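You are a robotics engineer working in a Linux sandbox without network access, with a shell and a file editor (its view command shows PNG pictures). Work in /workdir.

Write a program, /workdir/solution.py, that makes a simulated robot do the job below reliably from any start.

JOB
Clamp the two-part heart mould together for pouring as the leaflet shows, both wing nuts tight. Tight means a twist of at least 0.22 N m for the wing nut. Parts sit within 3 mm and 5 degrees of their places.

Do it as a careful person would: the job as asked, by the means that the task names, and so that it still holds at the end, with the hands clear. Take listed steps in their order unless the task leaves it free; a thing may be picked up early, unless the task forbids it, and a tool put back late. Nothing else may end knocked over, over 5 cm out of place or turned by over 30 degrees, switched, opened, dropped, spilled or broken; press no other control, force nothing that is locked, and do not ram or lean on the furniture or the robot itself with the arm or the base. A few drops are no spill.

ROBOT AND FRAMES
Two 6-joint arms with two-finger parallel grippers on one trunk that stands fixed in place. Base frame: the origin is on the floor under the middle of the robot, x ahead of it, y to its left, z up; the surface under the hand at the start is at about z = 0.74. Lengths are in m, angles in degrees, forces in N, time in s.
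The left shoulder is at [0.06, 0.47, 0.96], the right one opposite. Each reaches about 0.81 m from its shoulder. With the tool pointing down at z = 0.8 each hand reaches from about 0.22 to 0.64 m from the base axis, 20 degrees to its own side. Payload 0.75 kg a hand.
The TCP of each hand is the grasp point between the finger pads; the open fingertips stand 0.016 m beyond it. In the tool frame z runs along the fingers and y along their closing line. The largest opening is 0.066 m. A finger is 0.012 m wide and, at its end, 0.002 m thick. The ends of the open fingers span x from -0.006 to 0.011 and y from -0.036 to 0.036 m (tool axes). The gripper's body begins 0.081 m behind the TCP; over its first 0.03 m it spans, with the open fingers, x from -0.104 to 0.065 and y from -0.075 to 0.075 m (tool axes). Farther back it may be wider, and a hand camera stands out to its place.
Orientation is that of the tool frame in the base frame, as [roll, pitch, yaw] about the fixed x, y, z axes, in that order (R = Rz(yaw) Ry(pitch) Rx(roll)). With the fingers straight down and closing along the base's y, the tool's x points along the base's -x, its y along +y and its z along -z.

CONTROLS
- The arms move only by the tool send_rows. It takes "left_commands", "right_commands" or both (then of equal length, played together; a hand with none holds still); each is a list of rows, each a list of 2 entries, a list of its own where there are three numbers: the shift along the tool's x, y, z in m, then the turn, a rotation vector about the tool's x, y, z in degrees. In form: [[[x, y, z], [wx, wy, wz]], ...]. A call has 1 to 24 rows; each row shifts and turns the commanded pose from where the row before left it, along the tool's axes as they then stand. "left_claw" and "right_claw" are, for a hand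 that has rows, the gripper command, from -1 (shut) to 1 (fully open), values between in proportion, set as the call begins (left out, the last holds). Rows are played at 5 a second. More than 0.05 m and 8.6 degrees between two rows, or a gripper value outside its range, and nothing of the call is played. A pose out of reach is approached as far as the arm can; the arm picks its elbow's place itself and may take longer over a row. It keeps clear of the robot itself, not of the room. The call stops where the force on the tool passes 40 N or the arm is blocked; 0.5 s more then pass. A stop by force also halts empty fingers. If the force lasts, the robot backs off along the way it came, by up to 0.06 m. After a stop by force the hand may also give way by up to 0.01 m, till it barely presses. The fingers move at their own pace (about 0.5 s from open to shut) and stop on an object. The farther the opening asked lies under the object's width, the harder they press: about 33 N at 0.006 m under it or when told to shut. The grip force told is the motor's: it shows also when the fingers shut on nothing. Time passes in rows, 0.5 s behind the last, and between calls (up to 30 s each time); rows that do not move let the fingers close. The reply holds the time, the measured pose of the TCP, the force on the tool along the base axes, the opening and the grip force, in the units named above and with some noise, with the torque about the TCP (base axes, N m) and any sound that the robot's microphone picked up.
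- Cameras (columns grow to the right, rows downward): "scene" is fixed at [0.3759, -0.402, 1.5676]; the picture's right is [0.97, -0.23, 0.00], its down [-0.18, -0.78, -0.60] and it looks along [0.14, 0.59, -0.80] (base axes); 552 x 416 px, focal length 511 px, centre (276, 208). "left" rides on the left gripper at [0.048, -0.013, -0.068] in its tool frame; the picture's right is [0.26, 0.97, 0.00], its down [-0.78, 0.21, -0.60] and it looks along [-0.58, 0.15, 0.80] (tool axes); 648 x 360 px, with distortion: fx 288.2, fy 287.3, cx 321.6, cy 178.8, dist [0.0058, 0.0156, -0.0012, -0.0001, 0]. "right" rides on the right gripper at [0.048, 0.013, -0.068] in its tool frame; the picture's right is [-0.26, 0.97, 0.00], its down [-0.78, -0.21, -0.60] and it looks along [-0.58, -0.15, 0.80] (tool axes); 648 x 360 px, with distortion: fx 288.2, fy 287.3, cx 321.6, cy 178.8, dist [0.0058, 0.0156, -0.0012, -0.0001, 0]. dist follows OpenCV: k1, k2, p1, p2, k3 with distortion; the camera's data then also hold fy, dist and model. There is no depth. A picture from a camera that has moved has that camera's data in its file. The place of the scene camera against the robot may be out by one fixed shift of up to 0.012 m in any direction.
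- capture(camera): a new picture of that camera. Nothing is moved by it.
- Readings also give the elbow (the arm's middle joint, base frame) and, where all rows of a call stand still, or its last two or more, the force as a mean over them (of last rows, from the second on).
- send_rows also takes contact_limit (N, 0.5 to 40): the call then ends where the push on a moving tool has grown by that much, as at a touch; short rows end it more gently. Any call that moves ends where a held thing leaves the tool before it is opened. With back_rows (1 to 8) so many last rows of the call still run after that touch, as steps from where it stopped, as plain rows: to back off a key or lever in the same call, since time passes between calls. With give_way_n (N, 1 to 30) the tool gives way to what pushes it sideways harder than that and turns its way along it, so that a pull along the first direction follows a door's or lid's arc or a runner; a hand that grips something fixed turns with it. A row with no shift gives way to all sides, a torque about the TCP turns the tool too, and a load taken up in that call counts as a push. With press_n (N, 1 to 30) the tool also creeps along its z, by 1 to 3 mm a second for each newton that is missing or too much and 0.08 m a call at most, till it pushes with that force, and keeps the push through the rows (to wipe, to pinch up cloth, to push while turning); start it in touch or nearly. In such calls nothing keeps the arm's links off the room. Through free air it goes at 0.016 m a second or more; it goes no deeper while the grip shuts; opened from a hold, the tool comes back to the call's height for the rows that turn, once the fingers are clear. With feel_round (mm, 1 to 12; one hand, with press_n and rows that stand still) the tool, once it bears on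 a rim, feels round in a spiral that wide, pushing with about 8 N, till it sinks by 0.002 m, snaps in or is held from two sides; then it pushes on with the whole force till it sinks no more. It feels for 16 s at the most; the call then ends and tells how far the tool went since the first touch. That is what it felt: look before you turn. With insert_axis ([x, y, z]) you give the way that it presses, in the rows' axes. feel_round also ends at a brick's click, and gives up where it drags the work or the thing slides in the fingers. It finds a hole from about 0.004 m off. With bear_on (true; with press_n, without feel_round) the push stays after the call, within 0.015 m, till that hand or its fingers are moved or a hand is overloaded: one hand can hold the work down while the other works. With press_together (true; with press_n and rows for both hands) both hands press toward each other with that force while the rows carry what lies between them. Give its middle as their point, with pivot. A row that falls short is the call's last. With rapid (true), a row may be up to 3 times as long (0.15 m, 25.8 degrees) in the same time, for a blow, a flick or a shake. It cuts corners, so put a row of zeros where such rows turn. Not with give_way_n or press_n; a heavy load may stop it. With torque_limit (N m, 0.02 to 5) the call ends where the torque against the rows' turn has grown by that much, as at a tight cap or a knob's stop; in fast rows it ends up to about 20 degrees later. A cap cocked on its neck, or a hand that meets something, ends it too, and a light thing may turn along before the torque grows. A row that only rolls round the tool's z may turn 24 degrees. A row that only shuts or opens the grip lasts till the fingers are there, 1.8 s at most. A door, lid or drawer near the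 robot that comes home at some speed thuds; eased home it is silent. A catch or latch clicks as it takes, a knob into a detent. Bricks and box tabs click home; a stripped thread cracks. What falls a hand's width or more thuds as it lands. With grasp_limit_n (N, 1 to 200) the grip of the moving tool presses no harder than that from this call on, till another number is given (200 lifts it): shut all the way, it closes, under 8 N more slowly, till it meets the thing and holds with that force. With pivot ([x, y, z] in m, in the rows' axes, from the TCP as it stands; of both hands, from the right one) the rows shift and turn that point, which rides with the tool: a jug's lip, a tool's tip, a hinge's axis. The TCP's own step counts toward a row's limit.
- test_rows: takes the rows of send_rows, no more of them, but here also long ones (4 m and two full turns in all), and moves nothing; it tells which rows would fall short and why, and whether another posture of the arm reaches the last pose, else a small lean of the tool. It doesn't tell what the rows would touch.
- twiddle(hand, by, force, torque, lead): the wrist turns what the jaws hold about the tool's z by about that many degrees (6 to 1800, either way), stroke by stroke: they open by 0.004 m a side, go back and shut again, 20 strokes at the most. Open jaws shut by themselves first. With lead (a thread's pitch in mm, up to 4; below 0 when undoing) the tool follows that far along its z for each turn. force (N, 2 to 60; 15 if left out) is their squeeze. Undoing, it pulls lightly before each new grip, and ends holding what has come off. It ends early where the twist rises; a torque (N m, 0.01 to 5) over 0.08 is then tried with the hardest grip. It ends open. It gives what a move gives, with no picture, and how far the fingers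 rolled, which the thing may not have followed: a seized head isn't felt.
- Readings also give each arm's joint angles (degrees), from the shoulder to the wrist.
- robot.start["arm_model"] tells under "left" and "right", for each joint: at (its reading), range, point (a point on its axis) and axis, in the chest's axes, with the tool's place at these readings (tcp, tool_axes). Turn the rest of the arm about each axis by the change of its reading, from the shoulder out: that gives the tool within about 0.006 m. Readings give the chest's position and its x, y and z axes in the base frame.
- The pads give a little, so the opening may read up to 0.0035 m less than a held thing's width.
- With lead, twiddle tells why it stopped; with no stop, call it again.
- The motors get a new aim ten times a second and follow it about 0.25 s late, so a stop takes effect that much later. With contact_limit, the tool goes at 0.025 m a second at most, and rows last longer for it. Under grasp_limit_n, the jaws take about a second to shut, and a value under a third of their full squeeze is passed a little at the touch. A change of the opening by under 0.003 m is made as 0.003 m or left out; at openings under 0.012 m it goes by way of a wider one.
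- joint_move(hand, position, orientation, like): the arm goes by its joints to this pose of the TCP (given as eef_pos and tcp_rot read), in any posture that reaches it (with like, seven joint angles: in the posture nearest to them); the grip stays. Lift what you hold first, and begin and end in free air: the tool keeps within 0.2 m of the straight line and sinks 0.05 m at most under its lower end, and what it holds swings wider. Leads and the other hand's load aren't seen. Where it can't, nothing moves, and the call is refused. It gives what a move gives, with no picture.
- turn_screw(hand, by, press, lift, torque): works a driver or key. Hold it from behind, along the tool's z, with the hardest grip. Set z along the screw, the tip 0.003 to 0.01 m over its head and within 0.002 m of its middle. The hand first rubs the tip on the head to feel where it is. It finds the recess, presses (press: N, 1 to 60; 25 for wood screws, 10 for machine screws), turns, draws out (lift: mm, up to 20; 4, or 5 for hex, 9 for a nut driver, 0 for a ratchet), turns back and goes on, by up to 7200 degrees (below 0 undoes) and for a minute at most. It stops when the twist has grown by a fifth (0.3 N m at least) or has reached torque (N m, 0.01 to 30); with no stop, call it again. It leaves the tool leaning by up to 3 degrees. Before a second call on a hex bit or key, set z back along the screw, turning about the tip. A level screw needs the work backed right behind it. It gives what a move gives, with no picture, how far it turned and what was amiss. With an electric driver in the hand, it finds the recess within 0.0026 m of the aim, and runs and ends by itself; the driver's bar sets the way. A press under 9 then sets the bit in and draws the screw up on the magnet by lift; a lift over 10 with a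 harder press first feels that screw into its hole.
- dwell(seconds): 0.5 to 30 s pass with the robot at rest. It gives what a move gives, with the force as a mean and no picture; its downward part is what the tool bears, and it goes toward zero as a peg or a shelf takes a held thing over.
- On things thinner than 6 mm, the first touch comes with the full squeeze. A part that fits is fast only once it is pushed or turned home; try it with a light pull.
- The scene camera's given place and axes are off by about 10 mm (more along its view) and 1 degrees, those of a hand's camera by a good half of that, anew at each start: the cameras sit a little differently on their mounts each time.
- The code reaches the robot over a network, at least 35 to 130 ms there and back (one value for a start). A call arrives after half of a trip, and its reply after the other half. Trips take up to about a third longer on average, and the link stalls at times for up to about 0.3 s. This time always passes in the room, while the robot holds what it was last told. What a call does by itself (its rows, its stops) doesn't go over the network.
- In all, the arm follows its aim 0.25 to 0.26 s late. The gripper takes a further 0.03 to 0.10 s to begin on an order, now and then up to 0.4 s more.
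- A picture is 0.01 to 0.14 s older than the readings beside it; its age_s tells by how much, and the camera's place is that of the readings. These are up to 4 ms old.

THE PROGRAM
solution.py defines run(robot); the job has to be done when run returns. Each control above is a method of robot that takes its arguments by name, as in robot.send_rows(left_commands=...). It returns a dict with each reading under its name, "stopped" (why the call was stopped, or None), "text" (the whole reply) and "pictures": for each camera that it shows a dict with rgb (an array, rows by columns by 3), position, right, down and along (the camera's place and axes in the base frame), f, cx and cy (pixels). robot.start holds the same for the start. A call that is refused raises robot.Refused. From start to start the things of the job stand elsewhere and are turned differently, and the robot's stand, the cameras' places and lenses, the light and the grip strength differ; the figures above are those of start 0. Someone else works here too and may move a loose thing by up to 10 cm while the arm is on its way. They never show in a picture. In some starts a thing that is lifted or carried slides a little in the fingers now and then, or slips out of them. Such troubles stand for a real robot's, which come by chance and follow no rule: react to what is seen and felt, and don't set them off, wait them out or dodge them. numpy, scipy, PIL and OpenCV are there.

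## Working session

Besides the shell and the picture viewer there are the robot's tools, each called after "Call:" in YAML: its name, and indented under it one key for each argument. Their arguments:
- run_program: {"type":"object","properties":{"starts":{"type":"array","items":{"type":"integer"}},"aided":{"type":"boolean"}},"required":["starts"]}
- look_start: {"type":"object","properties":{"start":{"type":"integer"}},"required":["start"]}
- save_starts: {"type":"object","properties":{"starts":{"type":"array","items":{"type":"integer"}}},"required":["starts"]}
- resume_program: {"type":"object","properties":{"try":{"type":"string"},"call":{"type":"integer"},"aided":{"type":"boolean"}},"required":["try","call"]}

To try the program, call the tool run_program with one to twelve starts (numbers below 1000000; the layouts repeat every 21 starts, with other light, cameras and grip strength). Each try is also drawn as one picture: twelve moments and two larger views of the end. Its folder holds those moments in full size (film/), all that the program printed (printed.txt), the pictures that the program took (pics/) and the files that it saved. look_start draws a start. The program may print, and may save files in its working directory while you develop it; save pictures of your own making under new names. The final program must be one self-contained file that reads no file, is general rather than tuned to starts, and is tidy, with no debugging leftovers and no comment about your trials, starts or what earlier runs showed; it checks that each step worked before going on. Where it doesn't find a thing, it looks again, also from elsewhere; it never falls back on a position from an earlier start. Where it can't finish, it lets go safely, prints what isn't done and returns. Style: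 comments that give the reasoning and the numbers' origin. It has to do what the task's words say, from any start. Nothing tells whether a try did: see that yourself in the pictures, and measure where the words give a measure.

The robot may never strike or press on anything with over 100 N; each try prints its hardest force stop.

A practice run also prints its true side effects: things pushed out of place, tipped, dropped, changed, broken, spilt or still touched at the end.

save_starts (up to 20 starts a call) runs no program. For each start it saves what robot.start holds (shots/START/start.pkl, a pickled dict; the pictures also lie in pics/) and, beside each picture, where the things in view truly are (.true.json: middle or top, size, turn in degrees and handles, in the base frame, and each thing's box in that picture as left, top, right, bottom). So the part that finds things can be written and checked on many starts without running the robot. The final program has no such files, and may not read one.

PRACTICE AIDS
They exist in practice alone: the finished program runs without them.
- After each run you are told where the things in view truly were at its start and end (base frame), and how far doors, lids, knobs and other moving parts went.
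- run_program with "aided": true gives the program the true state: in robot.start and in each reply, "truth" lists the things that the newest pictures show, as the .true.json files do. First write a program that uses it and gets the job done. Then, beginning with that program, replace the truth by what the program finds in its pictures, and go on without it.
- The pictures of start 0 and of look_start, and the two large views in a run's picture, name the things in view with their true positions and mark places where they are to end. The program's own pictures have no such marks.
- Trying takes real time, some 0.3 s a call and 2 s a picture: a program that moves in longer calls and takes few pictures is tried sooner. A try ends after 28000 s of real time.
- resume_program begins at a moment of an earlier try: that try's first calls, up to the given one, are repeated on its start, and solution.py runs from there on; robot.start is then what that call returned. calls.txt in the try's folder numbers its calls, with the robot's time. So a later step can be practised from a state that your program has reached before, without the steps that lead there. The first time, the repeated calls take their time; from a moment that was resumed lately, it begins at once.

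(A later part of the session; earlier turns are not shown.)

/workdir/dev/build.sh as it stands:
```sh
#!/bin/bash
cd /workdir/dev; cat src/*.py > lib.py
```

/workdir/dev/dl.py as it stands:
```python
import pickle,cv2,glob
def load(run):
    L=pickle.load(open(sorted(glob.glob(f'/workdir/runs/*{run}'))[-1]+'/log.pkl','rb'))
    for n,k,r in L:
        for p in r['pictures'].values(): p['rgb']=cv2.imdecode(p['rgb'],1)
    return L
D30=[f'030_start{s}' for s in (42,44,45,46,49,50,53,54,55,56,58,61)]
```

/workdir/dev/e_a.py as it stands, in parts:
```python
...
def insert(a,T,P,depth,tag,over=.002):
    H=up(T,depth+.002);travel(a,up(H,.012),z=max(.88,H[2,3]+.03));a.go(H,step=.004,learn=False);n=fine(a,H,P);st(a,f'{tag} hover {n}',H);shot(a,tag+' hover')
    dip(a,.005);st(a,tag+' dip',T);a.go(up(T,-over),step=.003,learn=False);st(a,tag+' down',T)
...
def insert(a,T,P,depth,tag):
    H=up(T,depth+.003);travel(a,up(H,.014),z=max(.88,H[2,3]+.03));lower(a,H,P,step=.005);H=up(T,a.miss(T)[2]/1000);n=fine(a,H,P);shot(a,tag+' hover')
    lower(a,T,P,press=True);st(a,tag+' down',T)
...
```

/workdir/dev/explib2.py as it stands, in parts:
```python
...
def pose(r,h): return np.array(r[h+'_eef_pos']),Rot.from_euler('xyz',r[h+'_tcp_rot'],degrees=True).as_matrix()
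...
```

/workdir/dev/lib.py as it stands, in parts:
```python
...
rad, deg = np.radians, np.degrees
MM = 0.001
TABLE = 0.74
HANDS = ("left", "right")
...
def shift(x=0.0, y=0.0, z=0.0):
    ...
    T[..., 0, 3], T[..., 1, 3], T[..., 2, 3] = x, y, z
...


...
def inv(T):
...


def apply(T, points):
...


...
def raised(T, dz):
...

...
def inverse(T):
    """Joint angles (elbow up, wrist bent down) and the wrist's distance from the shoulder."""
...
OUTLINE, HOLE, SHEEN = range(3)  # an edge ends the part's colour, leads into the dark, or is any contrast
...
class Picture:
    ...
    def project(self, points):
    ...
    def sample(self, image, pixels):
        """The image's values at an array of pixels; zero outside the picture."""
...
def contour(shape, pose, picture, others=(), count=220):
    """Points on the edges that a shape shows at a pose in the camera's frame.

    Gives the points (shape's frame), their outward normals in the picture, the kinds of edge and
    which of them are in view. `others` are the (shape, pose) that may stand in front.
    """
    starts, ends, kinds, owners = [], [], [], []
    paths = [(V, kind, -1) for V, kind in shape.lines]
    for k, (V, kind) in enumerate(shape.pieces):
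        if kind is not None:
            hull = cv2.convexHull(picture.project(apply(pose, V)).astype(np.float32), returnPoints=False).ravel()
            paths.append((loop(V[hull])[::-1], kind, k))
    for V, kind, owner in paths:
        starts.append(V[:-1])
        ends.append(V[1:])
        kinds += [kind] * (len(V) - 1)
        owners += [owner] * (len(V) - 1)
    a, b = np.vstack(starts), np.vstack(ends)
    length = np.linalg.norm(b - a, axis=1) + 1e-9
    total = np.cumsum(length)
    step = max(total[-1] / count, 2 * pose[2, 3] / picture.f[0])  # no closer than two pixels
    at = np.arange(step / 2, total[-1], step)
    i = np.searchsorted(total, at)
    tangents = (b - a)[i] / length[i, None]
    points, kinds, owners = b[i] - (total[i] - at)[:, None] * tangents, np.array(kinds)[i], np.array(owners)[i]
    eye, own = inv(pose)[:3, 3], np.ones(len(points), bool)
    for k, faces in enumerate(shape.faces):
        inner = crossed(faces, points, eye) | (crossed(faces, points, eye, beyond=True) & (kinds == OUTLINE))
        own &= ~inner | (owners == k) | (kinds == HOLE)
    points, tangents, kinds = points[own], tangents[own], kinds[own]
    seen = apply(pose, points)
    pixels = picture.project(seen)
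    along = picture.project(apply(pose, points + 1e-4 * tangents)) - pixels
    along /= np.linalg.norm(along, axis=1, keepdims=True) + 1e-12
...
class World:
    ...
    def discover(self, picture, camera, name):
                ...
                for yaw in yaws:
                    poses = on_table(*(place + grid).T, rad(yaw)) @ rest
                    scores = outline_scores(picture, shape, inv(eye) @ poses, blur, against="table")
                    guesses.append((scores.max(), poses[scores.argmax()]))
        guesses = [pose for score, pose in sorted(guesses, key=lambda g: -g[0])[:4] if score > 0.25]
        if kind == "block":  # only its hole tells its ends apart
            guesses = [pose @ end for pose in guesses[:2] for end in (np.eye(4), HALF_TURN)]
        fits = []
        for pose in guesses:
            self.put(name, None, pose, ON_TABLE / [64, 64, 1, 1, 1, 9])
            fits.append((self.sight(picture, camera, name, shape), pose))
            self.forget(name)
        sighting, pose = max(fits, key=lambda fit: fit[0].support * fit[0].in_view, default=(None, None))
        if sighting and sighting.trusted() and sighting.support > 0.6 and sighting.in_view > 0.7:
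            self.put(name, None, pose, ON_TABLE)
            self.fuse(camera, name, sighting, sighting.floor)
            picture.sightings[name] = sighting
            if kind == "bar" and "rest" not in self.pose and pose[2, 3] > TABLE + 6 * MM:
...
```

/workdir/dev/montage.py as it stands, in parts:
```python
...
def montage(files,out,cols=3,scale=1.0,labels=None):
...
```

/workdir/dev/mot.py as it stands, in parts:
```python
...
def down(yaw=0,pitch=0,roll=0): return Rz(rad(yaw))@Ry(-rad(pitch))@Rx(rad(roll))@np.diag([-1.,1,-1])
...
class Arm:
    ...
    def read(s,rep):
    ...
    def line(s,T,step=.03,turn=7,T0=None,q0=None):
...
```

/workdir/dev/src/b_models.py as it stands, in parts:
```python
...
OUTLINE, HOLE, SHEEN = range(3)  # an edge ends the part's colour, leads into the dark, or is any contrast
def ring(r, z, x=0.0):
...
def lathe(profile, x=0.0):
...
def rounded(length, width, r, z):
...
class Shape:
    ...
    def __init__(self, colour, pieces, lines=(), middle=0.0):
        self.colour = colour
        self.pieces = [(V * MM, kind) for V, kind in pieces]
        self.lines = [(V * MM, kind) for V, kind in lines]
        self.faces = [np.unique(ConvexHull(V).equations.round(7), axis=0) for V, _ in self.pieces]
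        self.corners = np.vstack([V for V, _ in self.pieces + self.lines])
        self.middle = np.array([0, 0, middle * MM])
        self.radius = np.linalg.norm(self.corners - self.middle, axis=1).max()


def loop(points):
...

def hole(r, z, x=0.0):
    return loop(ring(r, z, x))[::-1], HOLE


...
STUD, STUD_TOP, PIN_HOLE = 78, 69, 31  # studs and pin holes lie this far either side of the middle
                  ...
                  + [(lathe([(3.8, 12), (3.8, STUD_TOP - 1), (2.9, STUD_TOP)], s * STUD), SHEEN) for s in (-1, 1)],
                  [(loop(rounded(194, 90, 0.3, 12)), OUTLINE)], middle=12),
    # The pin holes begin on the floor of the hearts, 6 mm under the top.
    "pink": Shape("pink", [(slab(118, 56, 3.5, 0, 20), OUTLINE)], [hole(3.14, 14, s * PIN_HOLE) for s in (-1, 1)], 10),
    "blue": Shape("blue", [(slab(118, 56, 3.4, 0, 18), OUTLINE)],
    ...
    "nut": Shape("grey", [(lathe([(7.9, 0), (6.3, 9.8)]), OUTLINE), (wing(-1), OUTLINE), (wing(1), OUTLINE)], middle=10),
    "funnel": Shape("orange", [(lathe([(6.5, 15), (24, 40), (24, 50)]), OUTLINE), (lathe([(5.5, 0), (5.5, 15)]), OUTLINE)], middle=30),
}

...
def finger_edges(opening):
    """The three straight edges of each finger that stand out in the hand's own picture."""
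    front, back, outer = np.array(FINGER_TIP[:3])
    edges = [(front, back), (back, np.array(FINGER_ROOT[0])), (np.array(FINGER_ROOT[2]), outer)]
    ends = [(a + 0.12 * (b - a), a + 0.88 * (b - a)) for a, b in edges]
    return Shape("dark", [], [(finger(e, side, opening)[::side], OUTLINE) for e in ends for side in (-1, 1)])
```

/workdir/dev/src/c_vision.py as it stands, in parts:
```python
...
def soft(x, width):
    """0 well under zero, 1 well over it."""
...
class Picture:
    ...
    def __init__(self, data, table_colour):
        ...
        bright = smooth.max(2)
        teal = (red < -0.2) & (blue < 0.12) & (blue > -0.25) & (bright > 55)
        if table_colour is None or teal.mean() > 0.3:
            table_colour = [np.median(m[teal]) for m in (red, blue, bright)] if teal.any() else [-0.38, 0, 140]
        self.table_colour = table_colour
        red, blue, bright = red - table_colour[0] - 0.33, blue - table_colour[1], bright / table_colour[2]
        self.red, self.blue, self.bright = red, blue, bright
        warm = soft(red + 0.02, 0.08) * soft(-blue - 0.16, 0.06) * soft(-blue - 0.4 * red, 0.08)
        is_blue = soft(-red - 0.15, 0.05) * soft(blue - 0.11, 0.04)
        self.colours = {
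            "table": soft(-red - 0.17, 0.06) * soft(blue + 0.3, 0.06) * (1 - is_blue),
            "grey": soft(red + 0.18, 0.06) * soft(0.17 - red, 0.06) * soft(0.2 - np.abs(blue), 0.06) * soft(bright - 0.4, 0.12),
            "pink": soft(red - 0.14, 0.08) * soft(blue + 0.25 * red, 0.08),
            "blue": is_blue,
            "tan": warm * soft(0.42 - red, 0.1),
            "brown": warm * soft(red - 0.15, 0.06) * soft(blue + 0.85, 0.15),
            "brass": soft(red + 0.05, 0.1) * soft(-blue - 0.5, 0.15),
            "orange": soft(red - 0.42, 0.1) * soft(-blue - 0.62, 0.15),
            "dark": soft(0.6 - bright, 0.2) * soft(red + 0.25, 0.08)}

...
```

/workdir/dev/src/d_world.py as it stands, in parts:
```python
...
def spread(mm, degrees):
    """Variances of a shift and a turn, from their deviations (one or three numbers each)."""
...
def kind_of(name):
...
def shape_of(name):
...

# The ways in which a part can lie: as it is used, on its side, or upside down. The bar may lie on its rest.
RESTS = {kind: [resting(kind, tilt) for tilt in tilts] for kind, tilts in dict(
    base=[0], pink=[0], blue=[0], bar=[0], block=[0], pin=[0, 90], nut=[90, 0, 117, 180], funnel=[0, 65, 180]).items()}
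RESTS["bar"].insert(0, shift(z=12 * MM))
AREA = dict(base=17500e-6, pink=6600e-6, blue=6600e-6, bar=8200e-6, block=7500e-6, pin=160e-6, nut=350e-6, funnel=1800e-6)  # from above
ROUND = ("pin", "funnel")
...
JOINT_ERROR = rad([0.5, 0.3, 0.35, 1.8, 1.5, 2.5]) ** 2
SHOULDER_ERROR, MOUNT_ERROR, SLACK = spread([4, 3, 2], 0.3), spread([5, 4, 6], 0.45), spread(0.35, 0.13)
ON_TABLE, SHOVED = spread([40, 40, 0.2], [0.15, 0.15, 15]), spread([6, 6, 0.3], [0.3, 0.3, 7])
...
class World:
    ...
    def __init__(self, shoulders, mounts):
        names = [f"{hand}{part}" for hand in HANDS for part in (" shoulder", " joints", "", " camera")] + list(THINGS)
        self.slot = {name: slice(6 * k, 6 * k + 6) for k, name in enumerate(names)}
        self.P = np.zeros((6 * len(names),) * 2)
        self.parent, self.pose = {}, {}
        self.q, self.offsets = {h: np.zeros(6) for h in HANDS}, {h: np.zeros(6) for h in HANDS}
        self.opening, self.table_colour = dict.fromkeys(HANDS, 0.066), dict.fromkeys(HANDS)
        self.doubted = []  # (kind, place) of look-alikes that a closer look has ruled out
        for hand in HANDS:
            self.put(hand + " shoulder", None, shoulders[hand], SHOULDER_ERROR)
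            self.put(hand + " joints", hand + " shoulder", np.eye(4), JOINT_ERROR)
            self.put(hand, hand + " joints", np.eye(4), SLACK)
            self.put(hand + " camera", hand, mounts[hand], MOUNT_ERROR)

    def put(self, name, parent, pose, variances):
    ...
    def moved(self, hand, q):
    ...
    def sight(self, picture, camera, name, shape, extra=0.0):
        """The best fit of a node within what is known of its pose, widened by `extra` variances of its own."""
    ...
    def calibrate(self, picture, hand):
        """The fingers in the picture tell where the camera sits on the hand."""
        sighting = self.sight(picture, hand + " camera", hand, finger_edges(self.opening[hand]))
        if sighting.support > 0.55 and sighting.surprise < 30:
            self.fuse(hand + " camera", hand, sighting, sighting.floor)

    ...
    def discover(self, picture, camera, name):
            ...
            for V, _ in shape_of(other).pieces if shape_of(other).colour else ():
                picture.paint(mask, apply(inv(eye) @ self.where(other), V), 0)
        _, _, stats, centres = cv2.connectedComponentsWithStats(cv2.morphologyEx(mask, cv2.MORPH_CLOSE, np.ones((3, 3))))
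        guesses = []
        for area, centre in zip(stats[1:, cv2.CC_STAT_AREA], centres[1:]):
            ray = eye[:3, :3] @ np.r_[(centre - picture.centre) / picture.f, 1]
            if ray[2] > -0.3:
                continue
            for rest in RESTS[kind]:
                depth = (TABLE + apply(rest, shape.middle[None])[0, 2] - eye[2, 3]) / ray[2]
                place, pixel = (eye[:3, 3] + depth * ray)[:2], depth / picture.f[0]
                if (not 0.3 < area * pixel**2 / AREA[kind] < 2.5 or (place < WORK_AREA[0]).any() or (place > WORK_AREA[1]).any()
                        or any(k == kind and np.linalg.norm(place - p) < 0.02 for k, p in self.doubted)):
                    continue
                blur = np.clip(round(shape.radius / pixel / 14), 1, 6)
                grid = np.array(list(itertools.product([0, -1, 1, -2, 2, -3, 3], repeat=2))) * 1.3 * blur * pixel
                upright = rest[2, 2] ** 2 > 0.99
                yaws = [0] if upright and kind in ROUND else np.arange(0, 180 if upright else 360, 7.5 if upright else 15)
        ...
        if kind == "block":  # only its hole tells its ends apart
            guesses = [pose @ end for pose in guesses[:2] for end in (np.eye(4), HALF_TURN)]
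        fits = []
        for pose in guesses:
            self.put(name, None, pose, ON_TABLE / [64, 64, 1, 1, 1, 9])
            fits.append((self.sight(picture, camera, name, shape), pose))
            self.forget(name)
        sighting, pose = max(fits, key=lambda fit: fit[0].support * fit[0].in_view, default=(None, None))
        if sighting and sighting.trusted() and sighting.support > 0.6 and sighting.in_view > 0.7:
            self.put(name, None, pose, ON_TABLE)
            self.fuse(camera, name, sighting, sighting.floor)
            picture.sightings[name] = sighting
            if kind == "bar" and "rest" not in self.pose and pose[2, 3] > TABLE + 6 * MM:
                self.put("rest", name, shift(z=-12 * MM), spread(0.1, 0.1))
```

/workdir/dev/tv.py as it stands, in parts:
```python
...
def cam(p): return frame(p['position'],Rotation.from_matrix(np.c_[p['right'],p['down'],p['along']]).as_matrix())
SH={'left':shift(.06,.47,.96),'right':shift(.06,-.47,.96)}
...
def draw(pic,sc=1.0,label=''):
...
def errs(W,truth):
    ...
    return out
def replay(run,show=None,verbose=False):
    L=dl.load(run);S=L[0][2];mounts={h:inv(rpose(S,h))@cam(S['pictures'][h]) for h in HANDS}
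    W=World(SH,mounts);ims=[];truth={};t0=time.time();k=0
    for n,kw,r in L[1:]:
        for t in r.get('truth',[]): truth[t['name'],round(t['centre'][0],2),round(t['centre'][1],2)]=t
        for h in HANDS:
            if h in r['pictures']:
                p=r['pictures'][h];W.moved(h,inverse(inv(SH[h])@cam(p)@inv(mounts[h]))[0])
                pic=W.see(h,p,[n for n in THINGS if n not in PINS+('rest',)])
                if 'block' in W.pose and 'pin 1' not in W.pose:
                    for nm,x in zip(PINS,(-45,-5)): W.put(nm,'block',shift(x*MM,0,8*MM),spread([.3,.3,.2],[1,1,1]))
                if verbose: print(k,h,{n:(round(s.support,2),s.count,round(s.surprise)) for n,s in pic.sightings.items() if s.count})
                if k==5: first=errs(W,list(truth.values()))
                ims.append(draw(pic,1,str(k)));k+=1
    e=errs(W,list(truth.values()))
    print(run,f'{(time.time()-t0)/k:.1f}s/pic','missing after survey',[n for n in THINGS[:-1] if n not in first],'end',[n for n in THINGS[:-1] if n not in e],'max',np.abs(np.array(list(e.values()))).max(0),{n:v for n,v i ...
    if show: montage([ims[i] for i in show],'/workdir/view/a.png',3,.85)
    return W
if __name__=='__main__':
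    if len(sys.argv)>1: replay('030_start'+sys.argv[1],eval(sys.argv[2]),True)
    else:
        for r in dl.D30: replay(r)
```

```bash
cd /workdir/dev; python3 - <<'E'
p='/workdir/dev/src/d_world.py';s=open(p).read()
s=s.replace('''RESTS["bar"].insert(0, shift(z=12 * MM))
''','').replace(" or upside down. The bar may lie on its rest."," or upside down.")
s=s.replace("spread([5, 4, 6], 0.45)","spread(6, 0.45)")
s=s.replace('''            for rest in RESTS[kind]:
''','''            for rest in [raised(rest, 12 * MM * (kind == "bar")) for rest in RESTS[kind]]:  # the bar has a stand
''')
s=s.replace('''            if kind == "bar" and "rest" not in self.pose and pose[2, 3] > TABLE + 6 * MM:
                self.put("rest", name, shift(z=-12 * MM), spread(0.1, 0.1))
''','''            if kind == "bar" and "rest" not in self.pose:
                self.put("rest", name, shift(z=-12 * MM), spread(0.1, 0.1))
''')
s=s.replace('''        sighting = self.sight(picture, hand + " camera", hand, finger_edges(self.opening[hand]))
        if sighting.support > 0.55 and sighting.surprise < 30:
''','''        case = hand, round(self.opening[hand], 2)
        if self.calibrated.count(case) >= 3:  # more pictures at one opening would tell nothing new
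            return
        sighting = self.sight(picture, hand + " camera", hand, finger_edges(self.opening[hand]))
        if sighting.support > 0.7 and sighting.surprise < 40:
            self.calibrated.append(case)
''')
s=s.replace('''        self.doubted = []''','''        self.calibrated = []
        self.doubted = []''')
open(p,'w').write(s)
p='/workdir/dev/tv.py';s=open(p).read()
s=s.replace("(round(s.support,2),s.count,round(s.surprise))","(round(float(s.support),2),s.count,round(s.surprise))")
s=s.replace("    e=errs(W,list(truth.values()))\n","    e=errs(W,list(truth.values()));m=np.median(np.array(list(e.values())),0)*[1,1,0,0,0];e={n:v-m for n,v in e.items()};print(m[:2],end=' ')\n")
s=s.replace("ims.append(draw(pic,1,str(k)));k+=1","ims.append(draw(pic,1,str(k)));k+=1;PICS.append((run,pic))").replace("def replay(","PICS=[]\ndef replay(")
s=s.replace("        for r in dl.D30: replay(r)","""        C={}
        for r in dl.D30:
            PICS.clear();replay(r)
            for _,pic in PICS:
                for n,s in pic.sightings.items():
                    if s.support>.45 and s.count>30:
                        P,N,K,V=contour(shape_of(n),s.pose,pic);u=pic.project(apply(s.pose,P));ok=V&(K==OUTLINE)
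                        for key,sg in((kind_of(n),-1),('out',1.5)): C.setdefault(key,[]).append(np.stack([pic.sample(m,u[ok]+sg*2*N[ok]) for m in(pic.red,pic.blue,pic.bright)],-1)[::2])
        pickle.dump(C,open('col.pkl','wb'))""")
open(p,'w').write(s)
E
./build.sh; export OMP_NUM_THREADS=1; python3 tv.py
```

```text
[ 5.7  -2.26] 030_start42 0.3s/pic missing after survey ['blue', 'funnel'] end ['funnel'] max [11.44 10.62  0.47  0.82  0.34] {'base': array([ 3.49, -2.1 ,  0.33, -0.01,  0.15]), 'pink': array([ 2.34, -2.46, -0.08, -0.  ,  0.19]), 'nut 1': array([ 3.2 , -3.22,  0.22,  0.36, -0.11]), 'nut 2': array([ 11.44, -10.62,   0.47,  -0.82,  -0.1 ])}
[-0.46  1.6 ] 030_start44 0.2s/pic missing after survey [] end [] max [1.72 1.29 0.29 0.9  0.34] {}
[ 1.28 11.27] 030_start45 0.2s/pic missing after survey ['funnel'] end ['funnel'] max [22.26  8.71  0.75  1.83  0.54] {'pink': array([-22.26,   8.71,  -0.51,   1.26,   0.28]), 'blue': array([-5.42, -0.01,  0.25,  0.78,  0.18]), 'nut 2': array([ 0.34, -2.14,  0.11,  1.83,  0.11])}
[ -4.38 -11.09] 030_start46 0.2s/pic missing after survey [] end [] max [12.4  20.14  0.21  1.75  0.35] {'base': array([ 1.42,  2.61, -0.2 , -0.99,  0.35]), 'pink': array([-10.84,  20.14,   0.04,  -1.75,   0.05]), 'blue': array([ 4.76,  1.21,  0.11, -0.94,  0.02]), 'nut 1': array([-12.4 ,  18.55,   0.2 ,  -1.45,   0.01])}
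[2.89 2.29] 030_start49 0.2s/pic missing after survey ['funnel'] end ['funnel'] max [1.45 4.23 0.36 0.81 0.24] {'pink': array([ 1.45, -4.23,  0.32, -0.06,  0.04])}
[1.26 2.93] 030_start50 0.3s/pic missing after survey ['funnel'] end ['funnel'] max [1.45 0.85 0.47 0.77 0.22] {}
[ 1.37 -3.01] 030_start53 0.2s/pic missing after survey ['bar'] end ['bar'] max [103.58 191.86   9.42 132.1   64.99] {'block': array([  96.15,  191.86,    0.15, -132.1 ,    0.01]), 'funnel': array([12.24, 24.13, -9.42,  0.  , 64.99]), 'pin 1': array([103.58, 110.86,   0.16,   0.  ,   0.01]), 'pin 2': array([ 83.64, 145.53,   0.15,   0.  ,   0.01]), 'nut 1': array([-2.18, -0.84,  0.14, -0.9 , -0.03]), 'nut 2': array([-2.29, -3.01, -0.17, -1.56,  0.  ])}
[12.55  1.28] 030_start54 0.2s/pic missing after survey ['funnel'] end ['funnel'] max [10.68 17.35  1.01  1.19  3.97] {'pink': array([ 0.33, 11.59,  0.  , -0.92,  0.28]), 'blue': array([-0.2 ,  4.2 ,  0.02,  0.27,  0.14]), 'pin 1': array([ 2.13,  0.  , -0.34,  0.  ,  0.24]), 'pin 2': array([ 0.14, -0.31,  1.01,  0.  ,  3.97]), 'nut 1': array([-10.68,  -0.58,   0.41,  -0.65,  -0.01]), 'nut 2': array([ -8.69, -17.35,   0.1 ,   0.51,  -0.04])}
[2.11 4.5 ] 030_start55 0.2s/pic missing after survey [] end [] max [18.53 23.53  9.43  0.79 65.  ] {'pink': array([ 7.84, -7.07,  0.2 ,  0.66,  0.28]), 'funnel': array([18.53, 23.53, -9.43,  0.  , 65.  ])}
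[ 1.29 -4.22] 030_start56 0.1s/pic missing after survey ['bar'] end ['bar'] max [ 13.8  229.58   0.29 154.08   0.27] {'base': array([ 4.6 , -8.96,  0.25, -1.13,  0.27]), 'block': array([ -11.57,  229.58,    0.05, -154.08,    0.08]), 'funnel': array([-2.63,  0.  , -0.25,  0.  ,  0.03]), 'pin 1': array([  0.49, 142.56,   0.11,   0.  ,   0.08]), 'pin 2': array([-13.8 , 179.92,   0.06,   0.  ,   0.08]), 'nut 1': array([  1.53, -12.53,   0.29,  -1.61,  -0.08]), 'nut 2': array([ 0.  , -2.34,  0.02, -1.92,  0.04])}
[-1.77 -6.29] 030_start58 0.1s/pic missing after survey [] end [] max [1.77 2.61 0.38 1.03 0.39] {'blue': array([0.46, 2.61, 0.09, 0.12, 0.12])}
[-0.67 -7.76] 030_start61 0.1s/pic missing after survey [] end [] max [18.72  8.92  0.32  2.26  0.29] {'base': array([ 0.97,  2.19, -0.32, -0.9 ,  0.09]), 'pink': array([18.72, -7.21, -0.  , -2.26,  0.29]), 'blue': array([16.35, -8.92,  0.31, -1.14,  0.09])}
```

```bash
cd /workdir/dev; cat > tc.py <<'E'
import pickle,numpy as np,cv2
C=pickle.load(open('col.pkl','rb'));im=np.full((1000,1000,3),255,np.uint8)
f=lambda a,b:(int((a+.9)*400),int((.6-b)*400))
for v in np.arange(-2,2,.2):
    cv2.line(im,f(v,-2),f(v,2),(220,)*3);cv2.line(im,f(-2,v),f(2,v),(220,)*3);cv2.putText(im,f'{v:.1f}',(f(v,0)[0]-12,12),0,.4,0);cv2.putText(im,f'{v:.1f}',(0,f(0,v)[1]),0,.4,0)
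col=dict(out=(150,170,0),base=(90,90,90),nut=(0,0,0),pink=(200,100,255),blue=(255,100,0),bar=(20,60,140),block=(0,200,220),pin=(0,180,0),funnel=(0,100,255))
for k,c in col.items():
    A=np.vstack(C[k]);print(k,len(A),np.percentile(A,[5,25,50,75,95],axis=0).T.round(2).tolist())
    for a,b,v in A[np.random.permutation(len(A))[:3000]]: cv2.circle(im,f(a,b),1,c,-1)
cv2.imwrite('/workdir/view/b.png',im)
E
python3 tc.py; export OMP_NUM_THREADS=1; python3 tv.py 46 "range(12)" | cut -c1-260
```

```text
out 33233 [[-0.37, -0.34, -0.3, -0.24, 0.16], [-0.31, -0.03, -0.0, 0.02, 0.04], [0.45, 0.7, 0.85, 0.97, 1.19]]
base 3299 [[-0.08, -0.05, -0.03, -0.01, 0.02], [-0.06, -0.03, -0.01, 0.0, 0.03], [0.78, 0.94, 1.09, 1.2, 1.54]]
nut 6994 [[-0.28, -0.07, -0.04, -0.02, 0.01], [-0.06, -0.03, -0.01, 0.01, 0.03], [0.58, 0.86, 1.03, 1.17, 1.47]]
pink 5048 [[0.16, 0.27, 0.37, 0.43, 0.52], [0.07, 0.14, 0.16, 0.17, 0.2], [0.63, 1.07, 1.43, 1.54, 1.69]]
blue 3182 [[-0.5, -0.44, -0.4, -0.38, -0.35], [0.07, 0.12, 0.16, 0.19, 0.22], [0.7, 1.15, 1.42, 1.56, 1.68]]
bar 5730 [[0.21, 0.25, 0.28, 0.3, 0.34], [-0.45, -0.4, -0.36, -0.33, -0.29], [0.73, 0.94, 1.07, 1.18, 1.28]]
block 6447 [[0.08, 0.12, 0.15, 0.17, 0.25], [-0.38, -0.33, -0.3, -0.28, -0.23], [0.65, 1.04, 1.24, 1.37, 1.5]]
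pin 1633 [[0.11, 0.17, 0.23, 0.33, 0.39], [-1.21, -0.93, -0.73, -0.48, -0.27], [0.78, 0.94, 1.08, 1.24, 1.52]]
funnel 900 [[0.27, 0.41, 0.48, 0.59, 0.77], [-1.28, -0.82, -0.64, -0.52, -0.35], [0.73, 1.02, 1.25, 1.4, 1.53]]
0 right {'base': (0.79, 163, 4), 'funnel': (0.65, 66, 1), 'nut 1': (0.84, 40, 0), 'nut 2': (0.78, 58, 0)}
1 right {'base': (0.92, 107, 7), 'blue': (0.91, 141, 4), 'bar': (0.77, 178, 1), 'block': (1.0, 197, 1), 'funnel': (0.27, 80, 3), 'nut 2': (0.75, 60, 2)}
2 right {'base': (0.94, 120, 1), 'blue': (0.77, 21, 0), 'bar': (0.77, 179, 2), 'block': (0.98, 167, 0), 'funnel': (0.75, 70, 1), 'pin 1': (0.85, 19, 0), 'pin 2': (0.96, 19, 0), 'nut 1': (0.77, 71, 2), 'nut 2': (0.91, 13, 0)}
3 left {'base': (0.65, 86, 5), 'pink': (0.96, 114, 9), 'blue': (0.49, 141, 4), 'block': (0.4, 11, 2), 'funnel': (0.56, 35, 4), 'nut 1': (0.65, 43, 4)}
4 left {'base': (0.0, 8, 0), 'pink': (0.83, 176, 4), 'blue': (0.79, 161, 2), 'bar': (0.75, 159, 5)}
5 left {'base': (0.49, 57, 1), 'pink': (0.98, 164, 1), 'blue': (0.91, 110, 1), 'nut 1': (0.65, 62, 1)}
6 right {'base': (0.9, 125, 12), 'bar': (0.78, 220, 4), 'block': (0.99, 145, 1), 'funnel': (0.42, 58, 1), 'pin 1': (0.86, 23, 1), 'pin 2': (0.92, 22, 0), 'nut 1': (0.74, 83, 3)}
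7 right {'bar': (0.83, 175, 2)}
8 right {'base': (0.87, 71, 4), 'bar': (0.79, 146, 1), 'block': (0.99, 220, 1), 'funnel': (0.37, 91, 3), 'pin 1': (0.79, 27, 0), 'pin 2': (0.9, 26, 0)}
9 right {'base': (0.81, 34, 1), 'bar': (0.75, 149, 0), 'block': (0.99, 220, 1), 'funnel': (0.23, 110, 0), 'pin 1': (0.88, 32, 0), 'pin 2': (0.84, 30, 0)}
10 right {'bar': (0.55, 25, 0), 'block': (0.96, 97, 2), 'nut 2': (0.63, 102, 3)}
11 right {'block': (0.96, 85, 1), 'nut 2': (0.65, 131, 1)}
12 right {'bar': (0.92, 73, 1), 'block': (0.98, 135, 1), 'pin 2': (0.84, 37, 0), 'nut 2': (0.81, 64, 2)}
13 right {'bar': (0.91, 59, 0), 'block': (0.98, 143, 1), 'funnel': (0.0, 11, 0), 'pin 2': (0.82, 48, 0), 'nut 2': (0.75, 62, 2)}
14 left {'pink': (0.78, 170, 5)}
15 left {'base': (0.27, 35, 1), 'pink': (0.0, 220, 0), 'blue': (0.0, 172, 0), 'nut 1': (0.0, 70, 0)}
16 left {'base': (0.04, 86, 1), 'pink': (0.0, 65, 0), 'nut 1': (0.0, 117, 0)}
17 left {'base': (0.05, 71, 7), 'pink': (0.82, 52, 16), 'nut 1': (0.77, 123, 14)}
18 left {}
[ -4.38 -11.09] 030_start46 0.2s/pic missing after survey [] end [] max [12.4  20.14  0.21  1.75  0.35] {'base': array([ 1.42,  2.61, -0.2 , -0.99,  0.35]), 'pink': array([-10.84,  20.14,   0.04,  -1.75,   0.05]), 'blue': array([ 4.76,  1.21,  0.11, -0.94,  0.
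```

View /workdir/view/b.png

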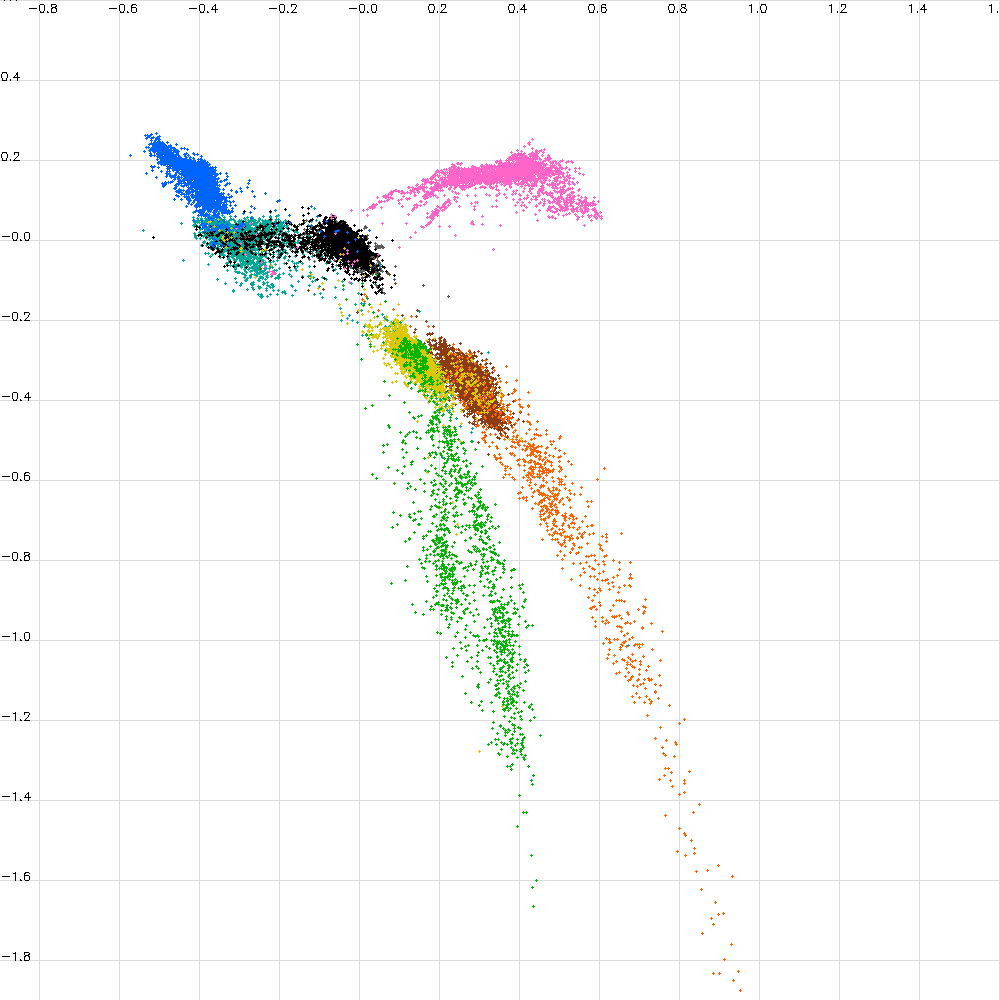

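View /workdir/view/a.png

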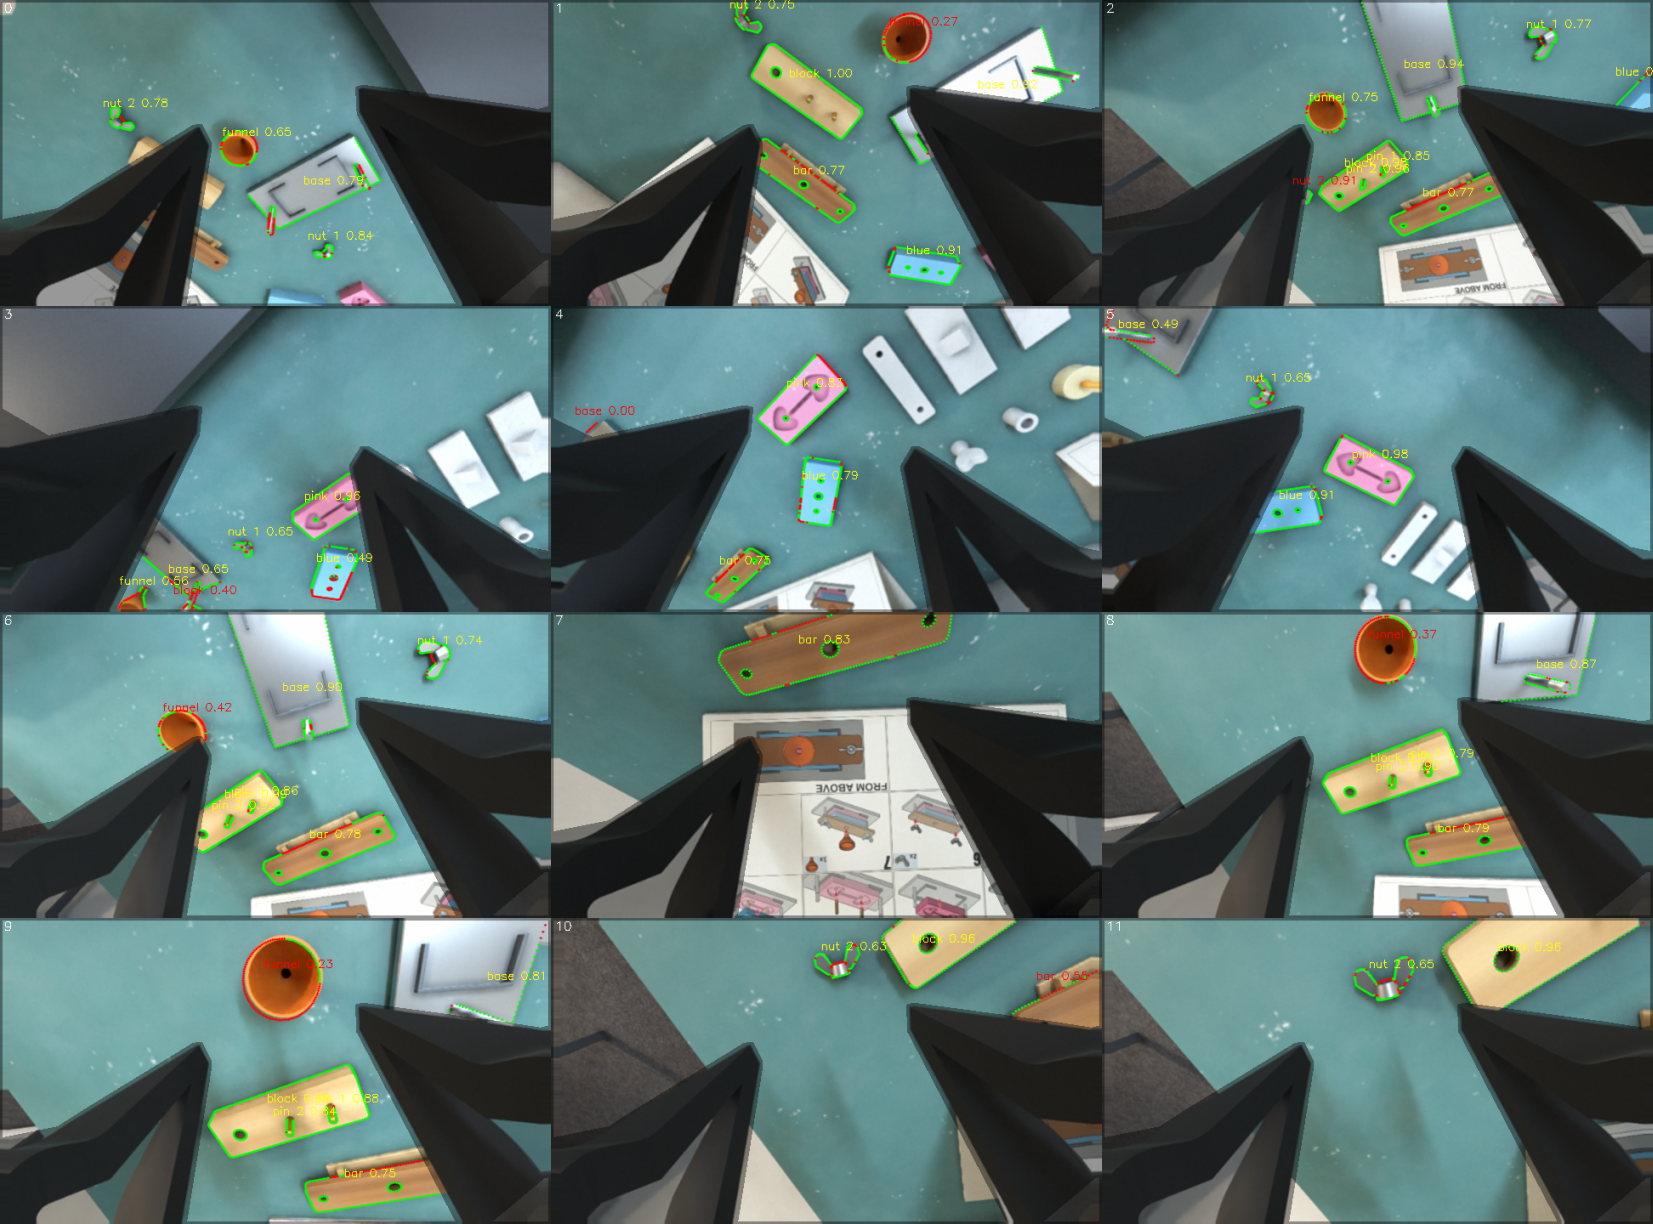

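```bash
cd /workdir/dev; python3 - <<'E'
import dl
for run in ('030_start46','030_start58','030_start45'):
  L=dl.load(run)
  for n,k,r in L:
    if 't' in r: last=r
    if 'left' in r['pictures']: print(run,last['left_joint angles'])
E
```

```text
030_start46 [57.9, 47.6, 0.0, 29.4, 0.2, 104.0, 57.6]
030_start46 [46.6, -7.1, 0.0, 110.3, -2.5, 86.4, -12.9]
030_start46 [29.8, 24.5, 0.0, 67.0, -5.1, 97.0, -30.3]
030_start46 [43.8, 22.1, 0.0, 72.3, 8.6, 91.3, 58.2]
030_start46 [34.2, 22.0, 0.0, 90.5, 1.3, 62.6, 165.4]
030_start46 [29.5, 38.6, 0.0, 65.6, -168.7, -58.5, -33.6]
030_start46 [55.6, 37.2, 0.0, 69.7, 169.9, -63.1, 41.1]
030_start46 [54.6, 42.6, 0.0, 69.2, 169.8, -56.9, 41.3]
030_start46 [-11.5, 33.3, 0.0, 70.6, -5.6, 81.2, -43.7]
030_start58 [55.9, 34.6, 0.0, 53.5, 0.1, 93.1, 55.6]
030_start58 [46.3, -7.1, 0.0, 110.2, -2.1, 86.6, -13.0]
030_start58 [29.9, 24.4, 0.0, 67.2, -5.1, 96.6, -30.3]
030_start58 [43.8, 22.2, 0.0, 72.3, 8.4, 91.5, 58.6]
030_start58 [47.5, 11.2, 0.0, 108.6, 169.6, -68.6, -44.4]
030_start58 [25.1, 31.3, 0.0, 75.6, -4.8, 65.6, 33.9]
030_start58 [-25.5, 35.2, 0.0, 68.5, -173.3, -80.3, 56.5]
030_start45 [52.4, 18.8, 0.0, 71.1, 0.0, 91.1, 52.2]
030_start45 [46.4, -7.1, 0.0, 110.1, -2.0, 86.7, -13.0]
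030_start45 [29.9, 24.3, 0.0, 67.1, -5.0, 96.7, -30.3]
030_start45 [43.8, 22.2, 0.0, 72.2, 8.8, 91.6, 58.3]
030_start45 [36.7, 21.9, 0.0, 90.8, 175.0, -60.8, 36.2]
030_start45 [26.0, 36.8, 0.0, 68.6, -1.8, 54.9, 6.1]
030_start45 [-17.5, 25.1, 0.0, 85.8, 2.7, 66.4, -43.1]
```

```bash
cd /workdir/dev; python3 - <<'E'
p='/workdir/dev/src/c_vision.py';s=open(p).read()
s=s.replace('''soft(blue - 0.11, 0.04)''','''soft(blue - 0.11 + 0.2 * np.clip(bright - 1.15, 0, 0.5), 0.04)  # it pales in glare''')
s=s.replace('''"tan": warm * soft(0.42 - red, 0.1),''','''"tan": warm * soft(0.27 - red, 0.07),''')
s=s.replace('''"orange": soft(red - 0.42, 0.1) * soft(-blue - 0.62, 0.15),''','''"orange": soft(red - 0.3, 0.12) * soft(-blue - 0.42, 0.15),''')
s=s.replace('''soft(0.2 - np.abs(blue), 0.06)''','''soft(0.16 - np.abs(blue + 0.03), 0.06)''')
s=s.replace('''soft(red - 0.15, 0.06) * soft(blue + 0.85, 0.15)''','''soft(red - 0.18, 0.06) * soft(blue + 0.65, 0.12)''')
open(p,'w').write(s)
p='/workdir/dev/src/d_world.py';s=open(p).read()
s=s.replace("sighting.support > 0.6 and sighting.in_view","sighting.support > (0.8 if kind == \"block\" else 0.6) and sighting.in_view")
open(p,'w').write(s)
p='/workdir/dev/tv.py';s=open(p).read()
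s=s.replace("W.moved(h,inverse(inv(SH[h])@cam(p)@inv(mounts[h]))[0])","q=inverse(inv(SH[h])@cam(p)@inv(mounts[h]))[0]\n                if last[h+'_joint angles'][5]<0: q[3]-=np.pi*np.sign(q[3]);q[4]*=-1;q[5]-=np.pi*np.sign(q[5])\n                W.moved(h,q)")
s=s.replace("        for h in HANDS:\n            if h in r['pic","        if 't' in r: last=r\n        for h in HANDS:\n            if h in r['pic")
open(p,'w').write(s)
E
./build.sh; export OMP_NUM_THREADS=1; python3 tv.py
```

```text
[ 4.86 -0.55] 030_start42 0.3s/pic missing after survey [] end [] max [4.23 2.   0.89 0.52 0.33] {'bar': array([2.65, 2.  , 0.33, 0.3 , 0.33]), 'block': array([ 3.88,  1.25, -0.2 ,  0.52,  0.05]), 'pin 1': array([ 3.58,  1.43, -0.23,  0.  ,  0.21]), 'pin 2': array([ 4.23,  0.98, -0.29,  0.  ,  0.21])}
[-0.39  1.97] 030_start44 0.2s/pic missing after survey [] end [] max [29.78  8.42  9.42  0.87 65.  ] {'funnel': array([29.78,  8.42, -9.42,  0.  , 65.  ])}
[ 0.68 10.76] 030_start45 0.2s/pic missing after survey ['funnel'] end [] max [5.57 2.79 0.55 1.83 0.8 ] {'base': array([-2.07, -1.17,  0.32,  1.31,  0.17]), 'pink': array([-5.55, -1.73, -0.1 ,  0.48,  0.28]), 'blue': array([-5.57,  2.11, -0.22,  0.77,  0.26]), 'bar': array([0.1 , 2.79, 0.34, 1.39, 0.17]), 'funnel': array([ 2.33, -0.79, -0.05,  0.  ,  0.05]), 'nut 1': array([-0.1 , -2.34,  0.54,  1.83, -0.27]), 'nut 2': array([-1.17, -2.68,  0.44,  1.77, -0.01])}
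[-5.27 -9.44] 030_start46 0.2s/pic missing after survey [] end [] max [5.42 2.2  0.47 1.62 0.17] {'base': array([ 0.53,  2.2 , -0.47, -1.2 ,  0.1 ]), 'pink': array([ 5.42,  1.71, -0.04, -0.95,  0.08]), 'blue': array([ 4.89,  0.39,  0.09, -1.06,  0.06]), 'nut 1': array([ 2.82,  2.19,  0.27, -1.62, -0.09]), 'nut 2': array([-2.18, -0.8 ,  0.21, -0.62, -0.01])}
[2.79 2.01] 030_start49 0.2s/pic missing after survey [] end [] max [1.51 0.85 0.48 0.73 0.28] {}
[1.31 2.59] 030_start50 0.3s/pic missing after survey [] end [] max [1.74 0.82 0.44 0.59 0.15] {}
[ 0.24 -4.5 ] 030_start53 0.2s/pic missing after survey [] end [] max [19.55 13.63  9.38  1.51 64.98] {'funnel': array([19.55, 13.63, -9.38,  0.  , 64.98])}
[ 2.22 -1.07] 030_start54 0.2s/pic missing after survey [] end [] max [1.53 1.14 1.13 0.67 4.82] {'pin 1': array([ 0.23, -0.76, -0.04,  0.  ,  2.99]), 'pin 2': array([-1.53, -0.97,  1.13,  0.  ,  4.82])}
[1.92 4.31] 030_start55 0.2s/pic missing after survey [] end [] max [19.85 22.36  9.43  0.71 65.  ] {'funnel': array([19.85, 22.36, -9.43,  0.  , 65.  ])}
[-0.1  -3.81] 030_start56 0.2s/pic missing after survey [] end [] max [  2.87   1.77   0.29   1.72 180.  ] {'pink': array([ 2.53,  0.44,  0.08, -0.48,  0.04]), 'blue': array([ 2.87, -0.05, -0.01, -0.46,  0.  ]), 'funnel': array([  2.34,   1.77,   0.02,   0.  , 180.  ])}
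[-2.24 -5.23] 030_start58 0.1s/pic missing after survey [] end [] max [1.23 1.9  0.34 1.01 0.38] {}
[-0.51 -6.57] 030_start61 0.2s/pic missing after survey [] end [] max [2.72 2.22 0.3  0.89 0.09] {'pink': array([ 2.31,  2.22,  0.01, -0.49,  0.04]), 'blue': array([ 2.72,  1.33,  0.18, -0.04,  0.09])}
```

```bash
cd /workdir/dev; python3 - <<'E'
p='/workdir/dev/src/b_models.py';s=open(p).read()
s=s.replace('''def hole(r, z, x=0.0):
    return loop(ring(r, z, x))[::-1], HOLE
''','''def hole(r, z, x=0.0, within=75):
    """The rim of a hole, which shows from within so many degrees of straight above."""
    return loop(ring(r, z, x))[::-1], HOLE, within
''')
s=s.replace("self.lines = [(V * MM, kind) for V, kind in lines]","self.lines = [(V * MM, kind, np.cos(rad(within))) for V, kind, within in lines]")
s=s.replace("np.vstack([V for V, _ in self.pieces + self.lines])","np.vstack([part[0] for part in self.pieces + self.lines])")
s=s.replace("[(loop(rounded(194, 90, 0.3, 12)), OUTLINE)]","[(loop(rounded(194, 90, 0.3, 12)), OUTLINE, 90)]")
s=s.replace("[hole(3.14, 14, s * PIN_HOLE) for","[hole(3.14, 14, s * PIN_HOLE, 45) for")
s=s.replace("[::side], OUTLINE) for","[::side], OUTLINE, 180) for")
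s=s.replace('''(lathe([(5.5, 0), (5.5, 15)]), OUTLINE)], middle=30),''','''(lathe([(5.5, 0), (5.5, 15)]), OUTLINE)],
                    [hole(21.8, 50), hole(4, 15, within=27)], 30),''')
open(p,'w').write(s)
p='/workdir/dev/src/c_vision.py';s=open(p).read()
s=s.replace('''    paths = [(V, kind, -1) for V, kind in shape.lines]
''','''    eye = inv(pose)[:3, 3]
    paths = [(V, kind, -1) for V, kind, steep in shape.lines if eye[2] - V[0, 2] >= steep * np.linalg.norm(eye - V.mean(0))]
''')
s=s.replace("    eye, own = inv(pose)[:3, 3], np.ones(len(points), bool)","    own = np.ones(len(points), bool)")
open(p,'w').write(s)
p='/workdir/dev/src/d_world.py';s=open(p).read()
s=s.replace("for pose in guesses:\n            self.put","for pose in guesses:\n            self.put")
open(p,'w').write(s)
E
./build.sh; cat > tz.py <<'E'
from tv import *
import lib
def crop(pic,name,pose=None,size=260):
    s=pic.sightings[name];pose=s.pose if pose is None else pose;sh=shape_of(name)
    c=apply(pose,sh.middle[None])[0];u=pic.project(c);r=sh.radius*1.15/c[2]*288;sc=size/2/r
    M=np.array([[sc,0,size/2-u[0]*sc],[0,sc,size/2-u[1]*sc]]);im=cv2.warpAffine(np.clip(pic.rgb[...,::-1],0,255).astype(np.uint8),M,(size,size),flags=cv2.INTER_CUBIC)
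    if s.count:
        for p,m in zip(*s.marks): cv2.circle(im,tuple(np.round((M@np.r_[p,1])*8).astype(int)),6,(0,255,0) if m>.5 else (0,0,255),-1,cv2.LINE_AA,3)
    cv2.putText(im,f'{name} {s.support:.2f} {c[2]:.2f}',(2,12),0,.45,(255,255,255));return im
if __name__=='__main__':
    kind=sys.argv[1];ims=[]
    if kind=='funnel': lib.RESTS['funnel'][1:]=[]
    for r in dl.D30[:8]: replay(r)
    for run,pic in PICS:
        for n,s in pic.sightings.items():
            if kind_of(n)==kind and s.count>40 and s.in_view>.8: ims.append((s.pose[2,3],crop(pic,n)))
    ims.sort(key=lambda x:x[0]);ims=[i for _,i in ims];montage(ims[:12]+ims[12::max(1,(len(ims)-12)//12)][:12],'/workdir/view/a.png',6)
E
export OMP_NUM_THREADS=1; python3 tz.py funnel | cut -c1-150
```

```text
(no output)
```

```bash
cd /workdir/dev; export OMP_NUM_THREADS=1; python3 tz.py funnel 2>&1 | tail -5; ls -la ../view/a.png; cat build.sh; tail -5 tv.py
```

```text
-rw-r--r-- 1 agent agent 2318212 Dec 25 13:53 ../view/a.png
#!/bin/bash
cd /workdir/dev; cat src/*.py > lib.py
                for n,s in pic.sightings.items():
                    if s.support>.45 and s.count>30:
                        P,N,K,V=contour(shape_of(n),s.pose,pic);u=pic.project(apply(s.pose,P));ok=V&(K==OUTLINE)
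                        for key,sg in((kind_of(n),-1),('out',1.5)): C.setdefault(key,[]).append(np.stack([pic.sample(m,u[ok]+sg*2*N[ok]) for m in(pic.red,pic.blue,pic.bright)],-1)[::2])
        pickle.dump(C,open('col.pkl','wb'))
```

```bash
cd /workdir/dev; python3 - <<'E'
s=open('tz.py').read()
s=s.replace("""    for r in dl.D30[:8]: replay(r)
    for run,pic in PICS:
        for n,s in pic.sightings.items():
            if kind_of(n)==kind and s.count>40 and s.in_view>.8: ims.append((s.pose[2,3],crop(pic,n)))
""","""    for r in dl.D30[:8]:
      PICS.clear();replay(r)
      for run,pic in PICS:
        for n,s in pic.sightings.items():
            if kind_of(n)==kind and s.count>40 and s.in_view>.8: ims.append((s.pose[2,3],crop(pic,n)))
""")
open('tz.py','w').write(s)
E
export OMP_NUM_THREADS=1; python3 tz.py funnel 2>&1 | cut -c1-120
```

```text
[ 4.7  -0.16] 030_start42 0.3s/pic missing after survey [] end [] max [4.33 1.95 0.85 0.53 0.32] {'bar': array([2.62, 1.
[-0.44  1.89] 030_start44 0.2s/pic missing after survey [] end [] max [1.65 1.17 0.21 0.79 0.33] {}
[ 0.57 10.42] 030_start45 0.2s/pic missing after survey ['funnel'] end [] max [5.29 2.25 1.11 2.02 0.49] {'pink': array(
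[-5.42 -9.58] 030_start46 0.2s/pic missing after survey [] end [] max [4.65 2.39 0.77 1.29 0.38] {'base': array([ 0.37, 
[3.06 1.98] 030_start49 0.2s/pic missing after survey [] end [] max [1.5  0.62 0.46 0.87 0.27] {}
[1.27 2.95] 030_start50 0.3s/pic missing after survey [] end [] max [1.7  0.94 0.44 0.73 0.19] {}
[ 0.29 -4.49] 030_start53 0.2s/pic missing after survey [] end [] max [1.8  1.85 0.41 1.51 0.37] {}
[ 2.13 -0.96] 030_start54 0.2s/pic missing after survey ['funnel'] end [] max [1.56 0.93 1.08 0.73 3.93] {'pin 2': array
```

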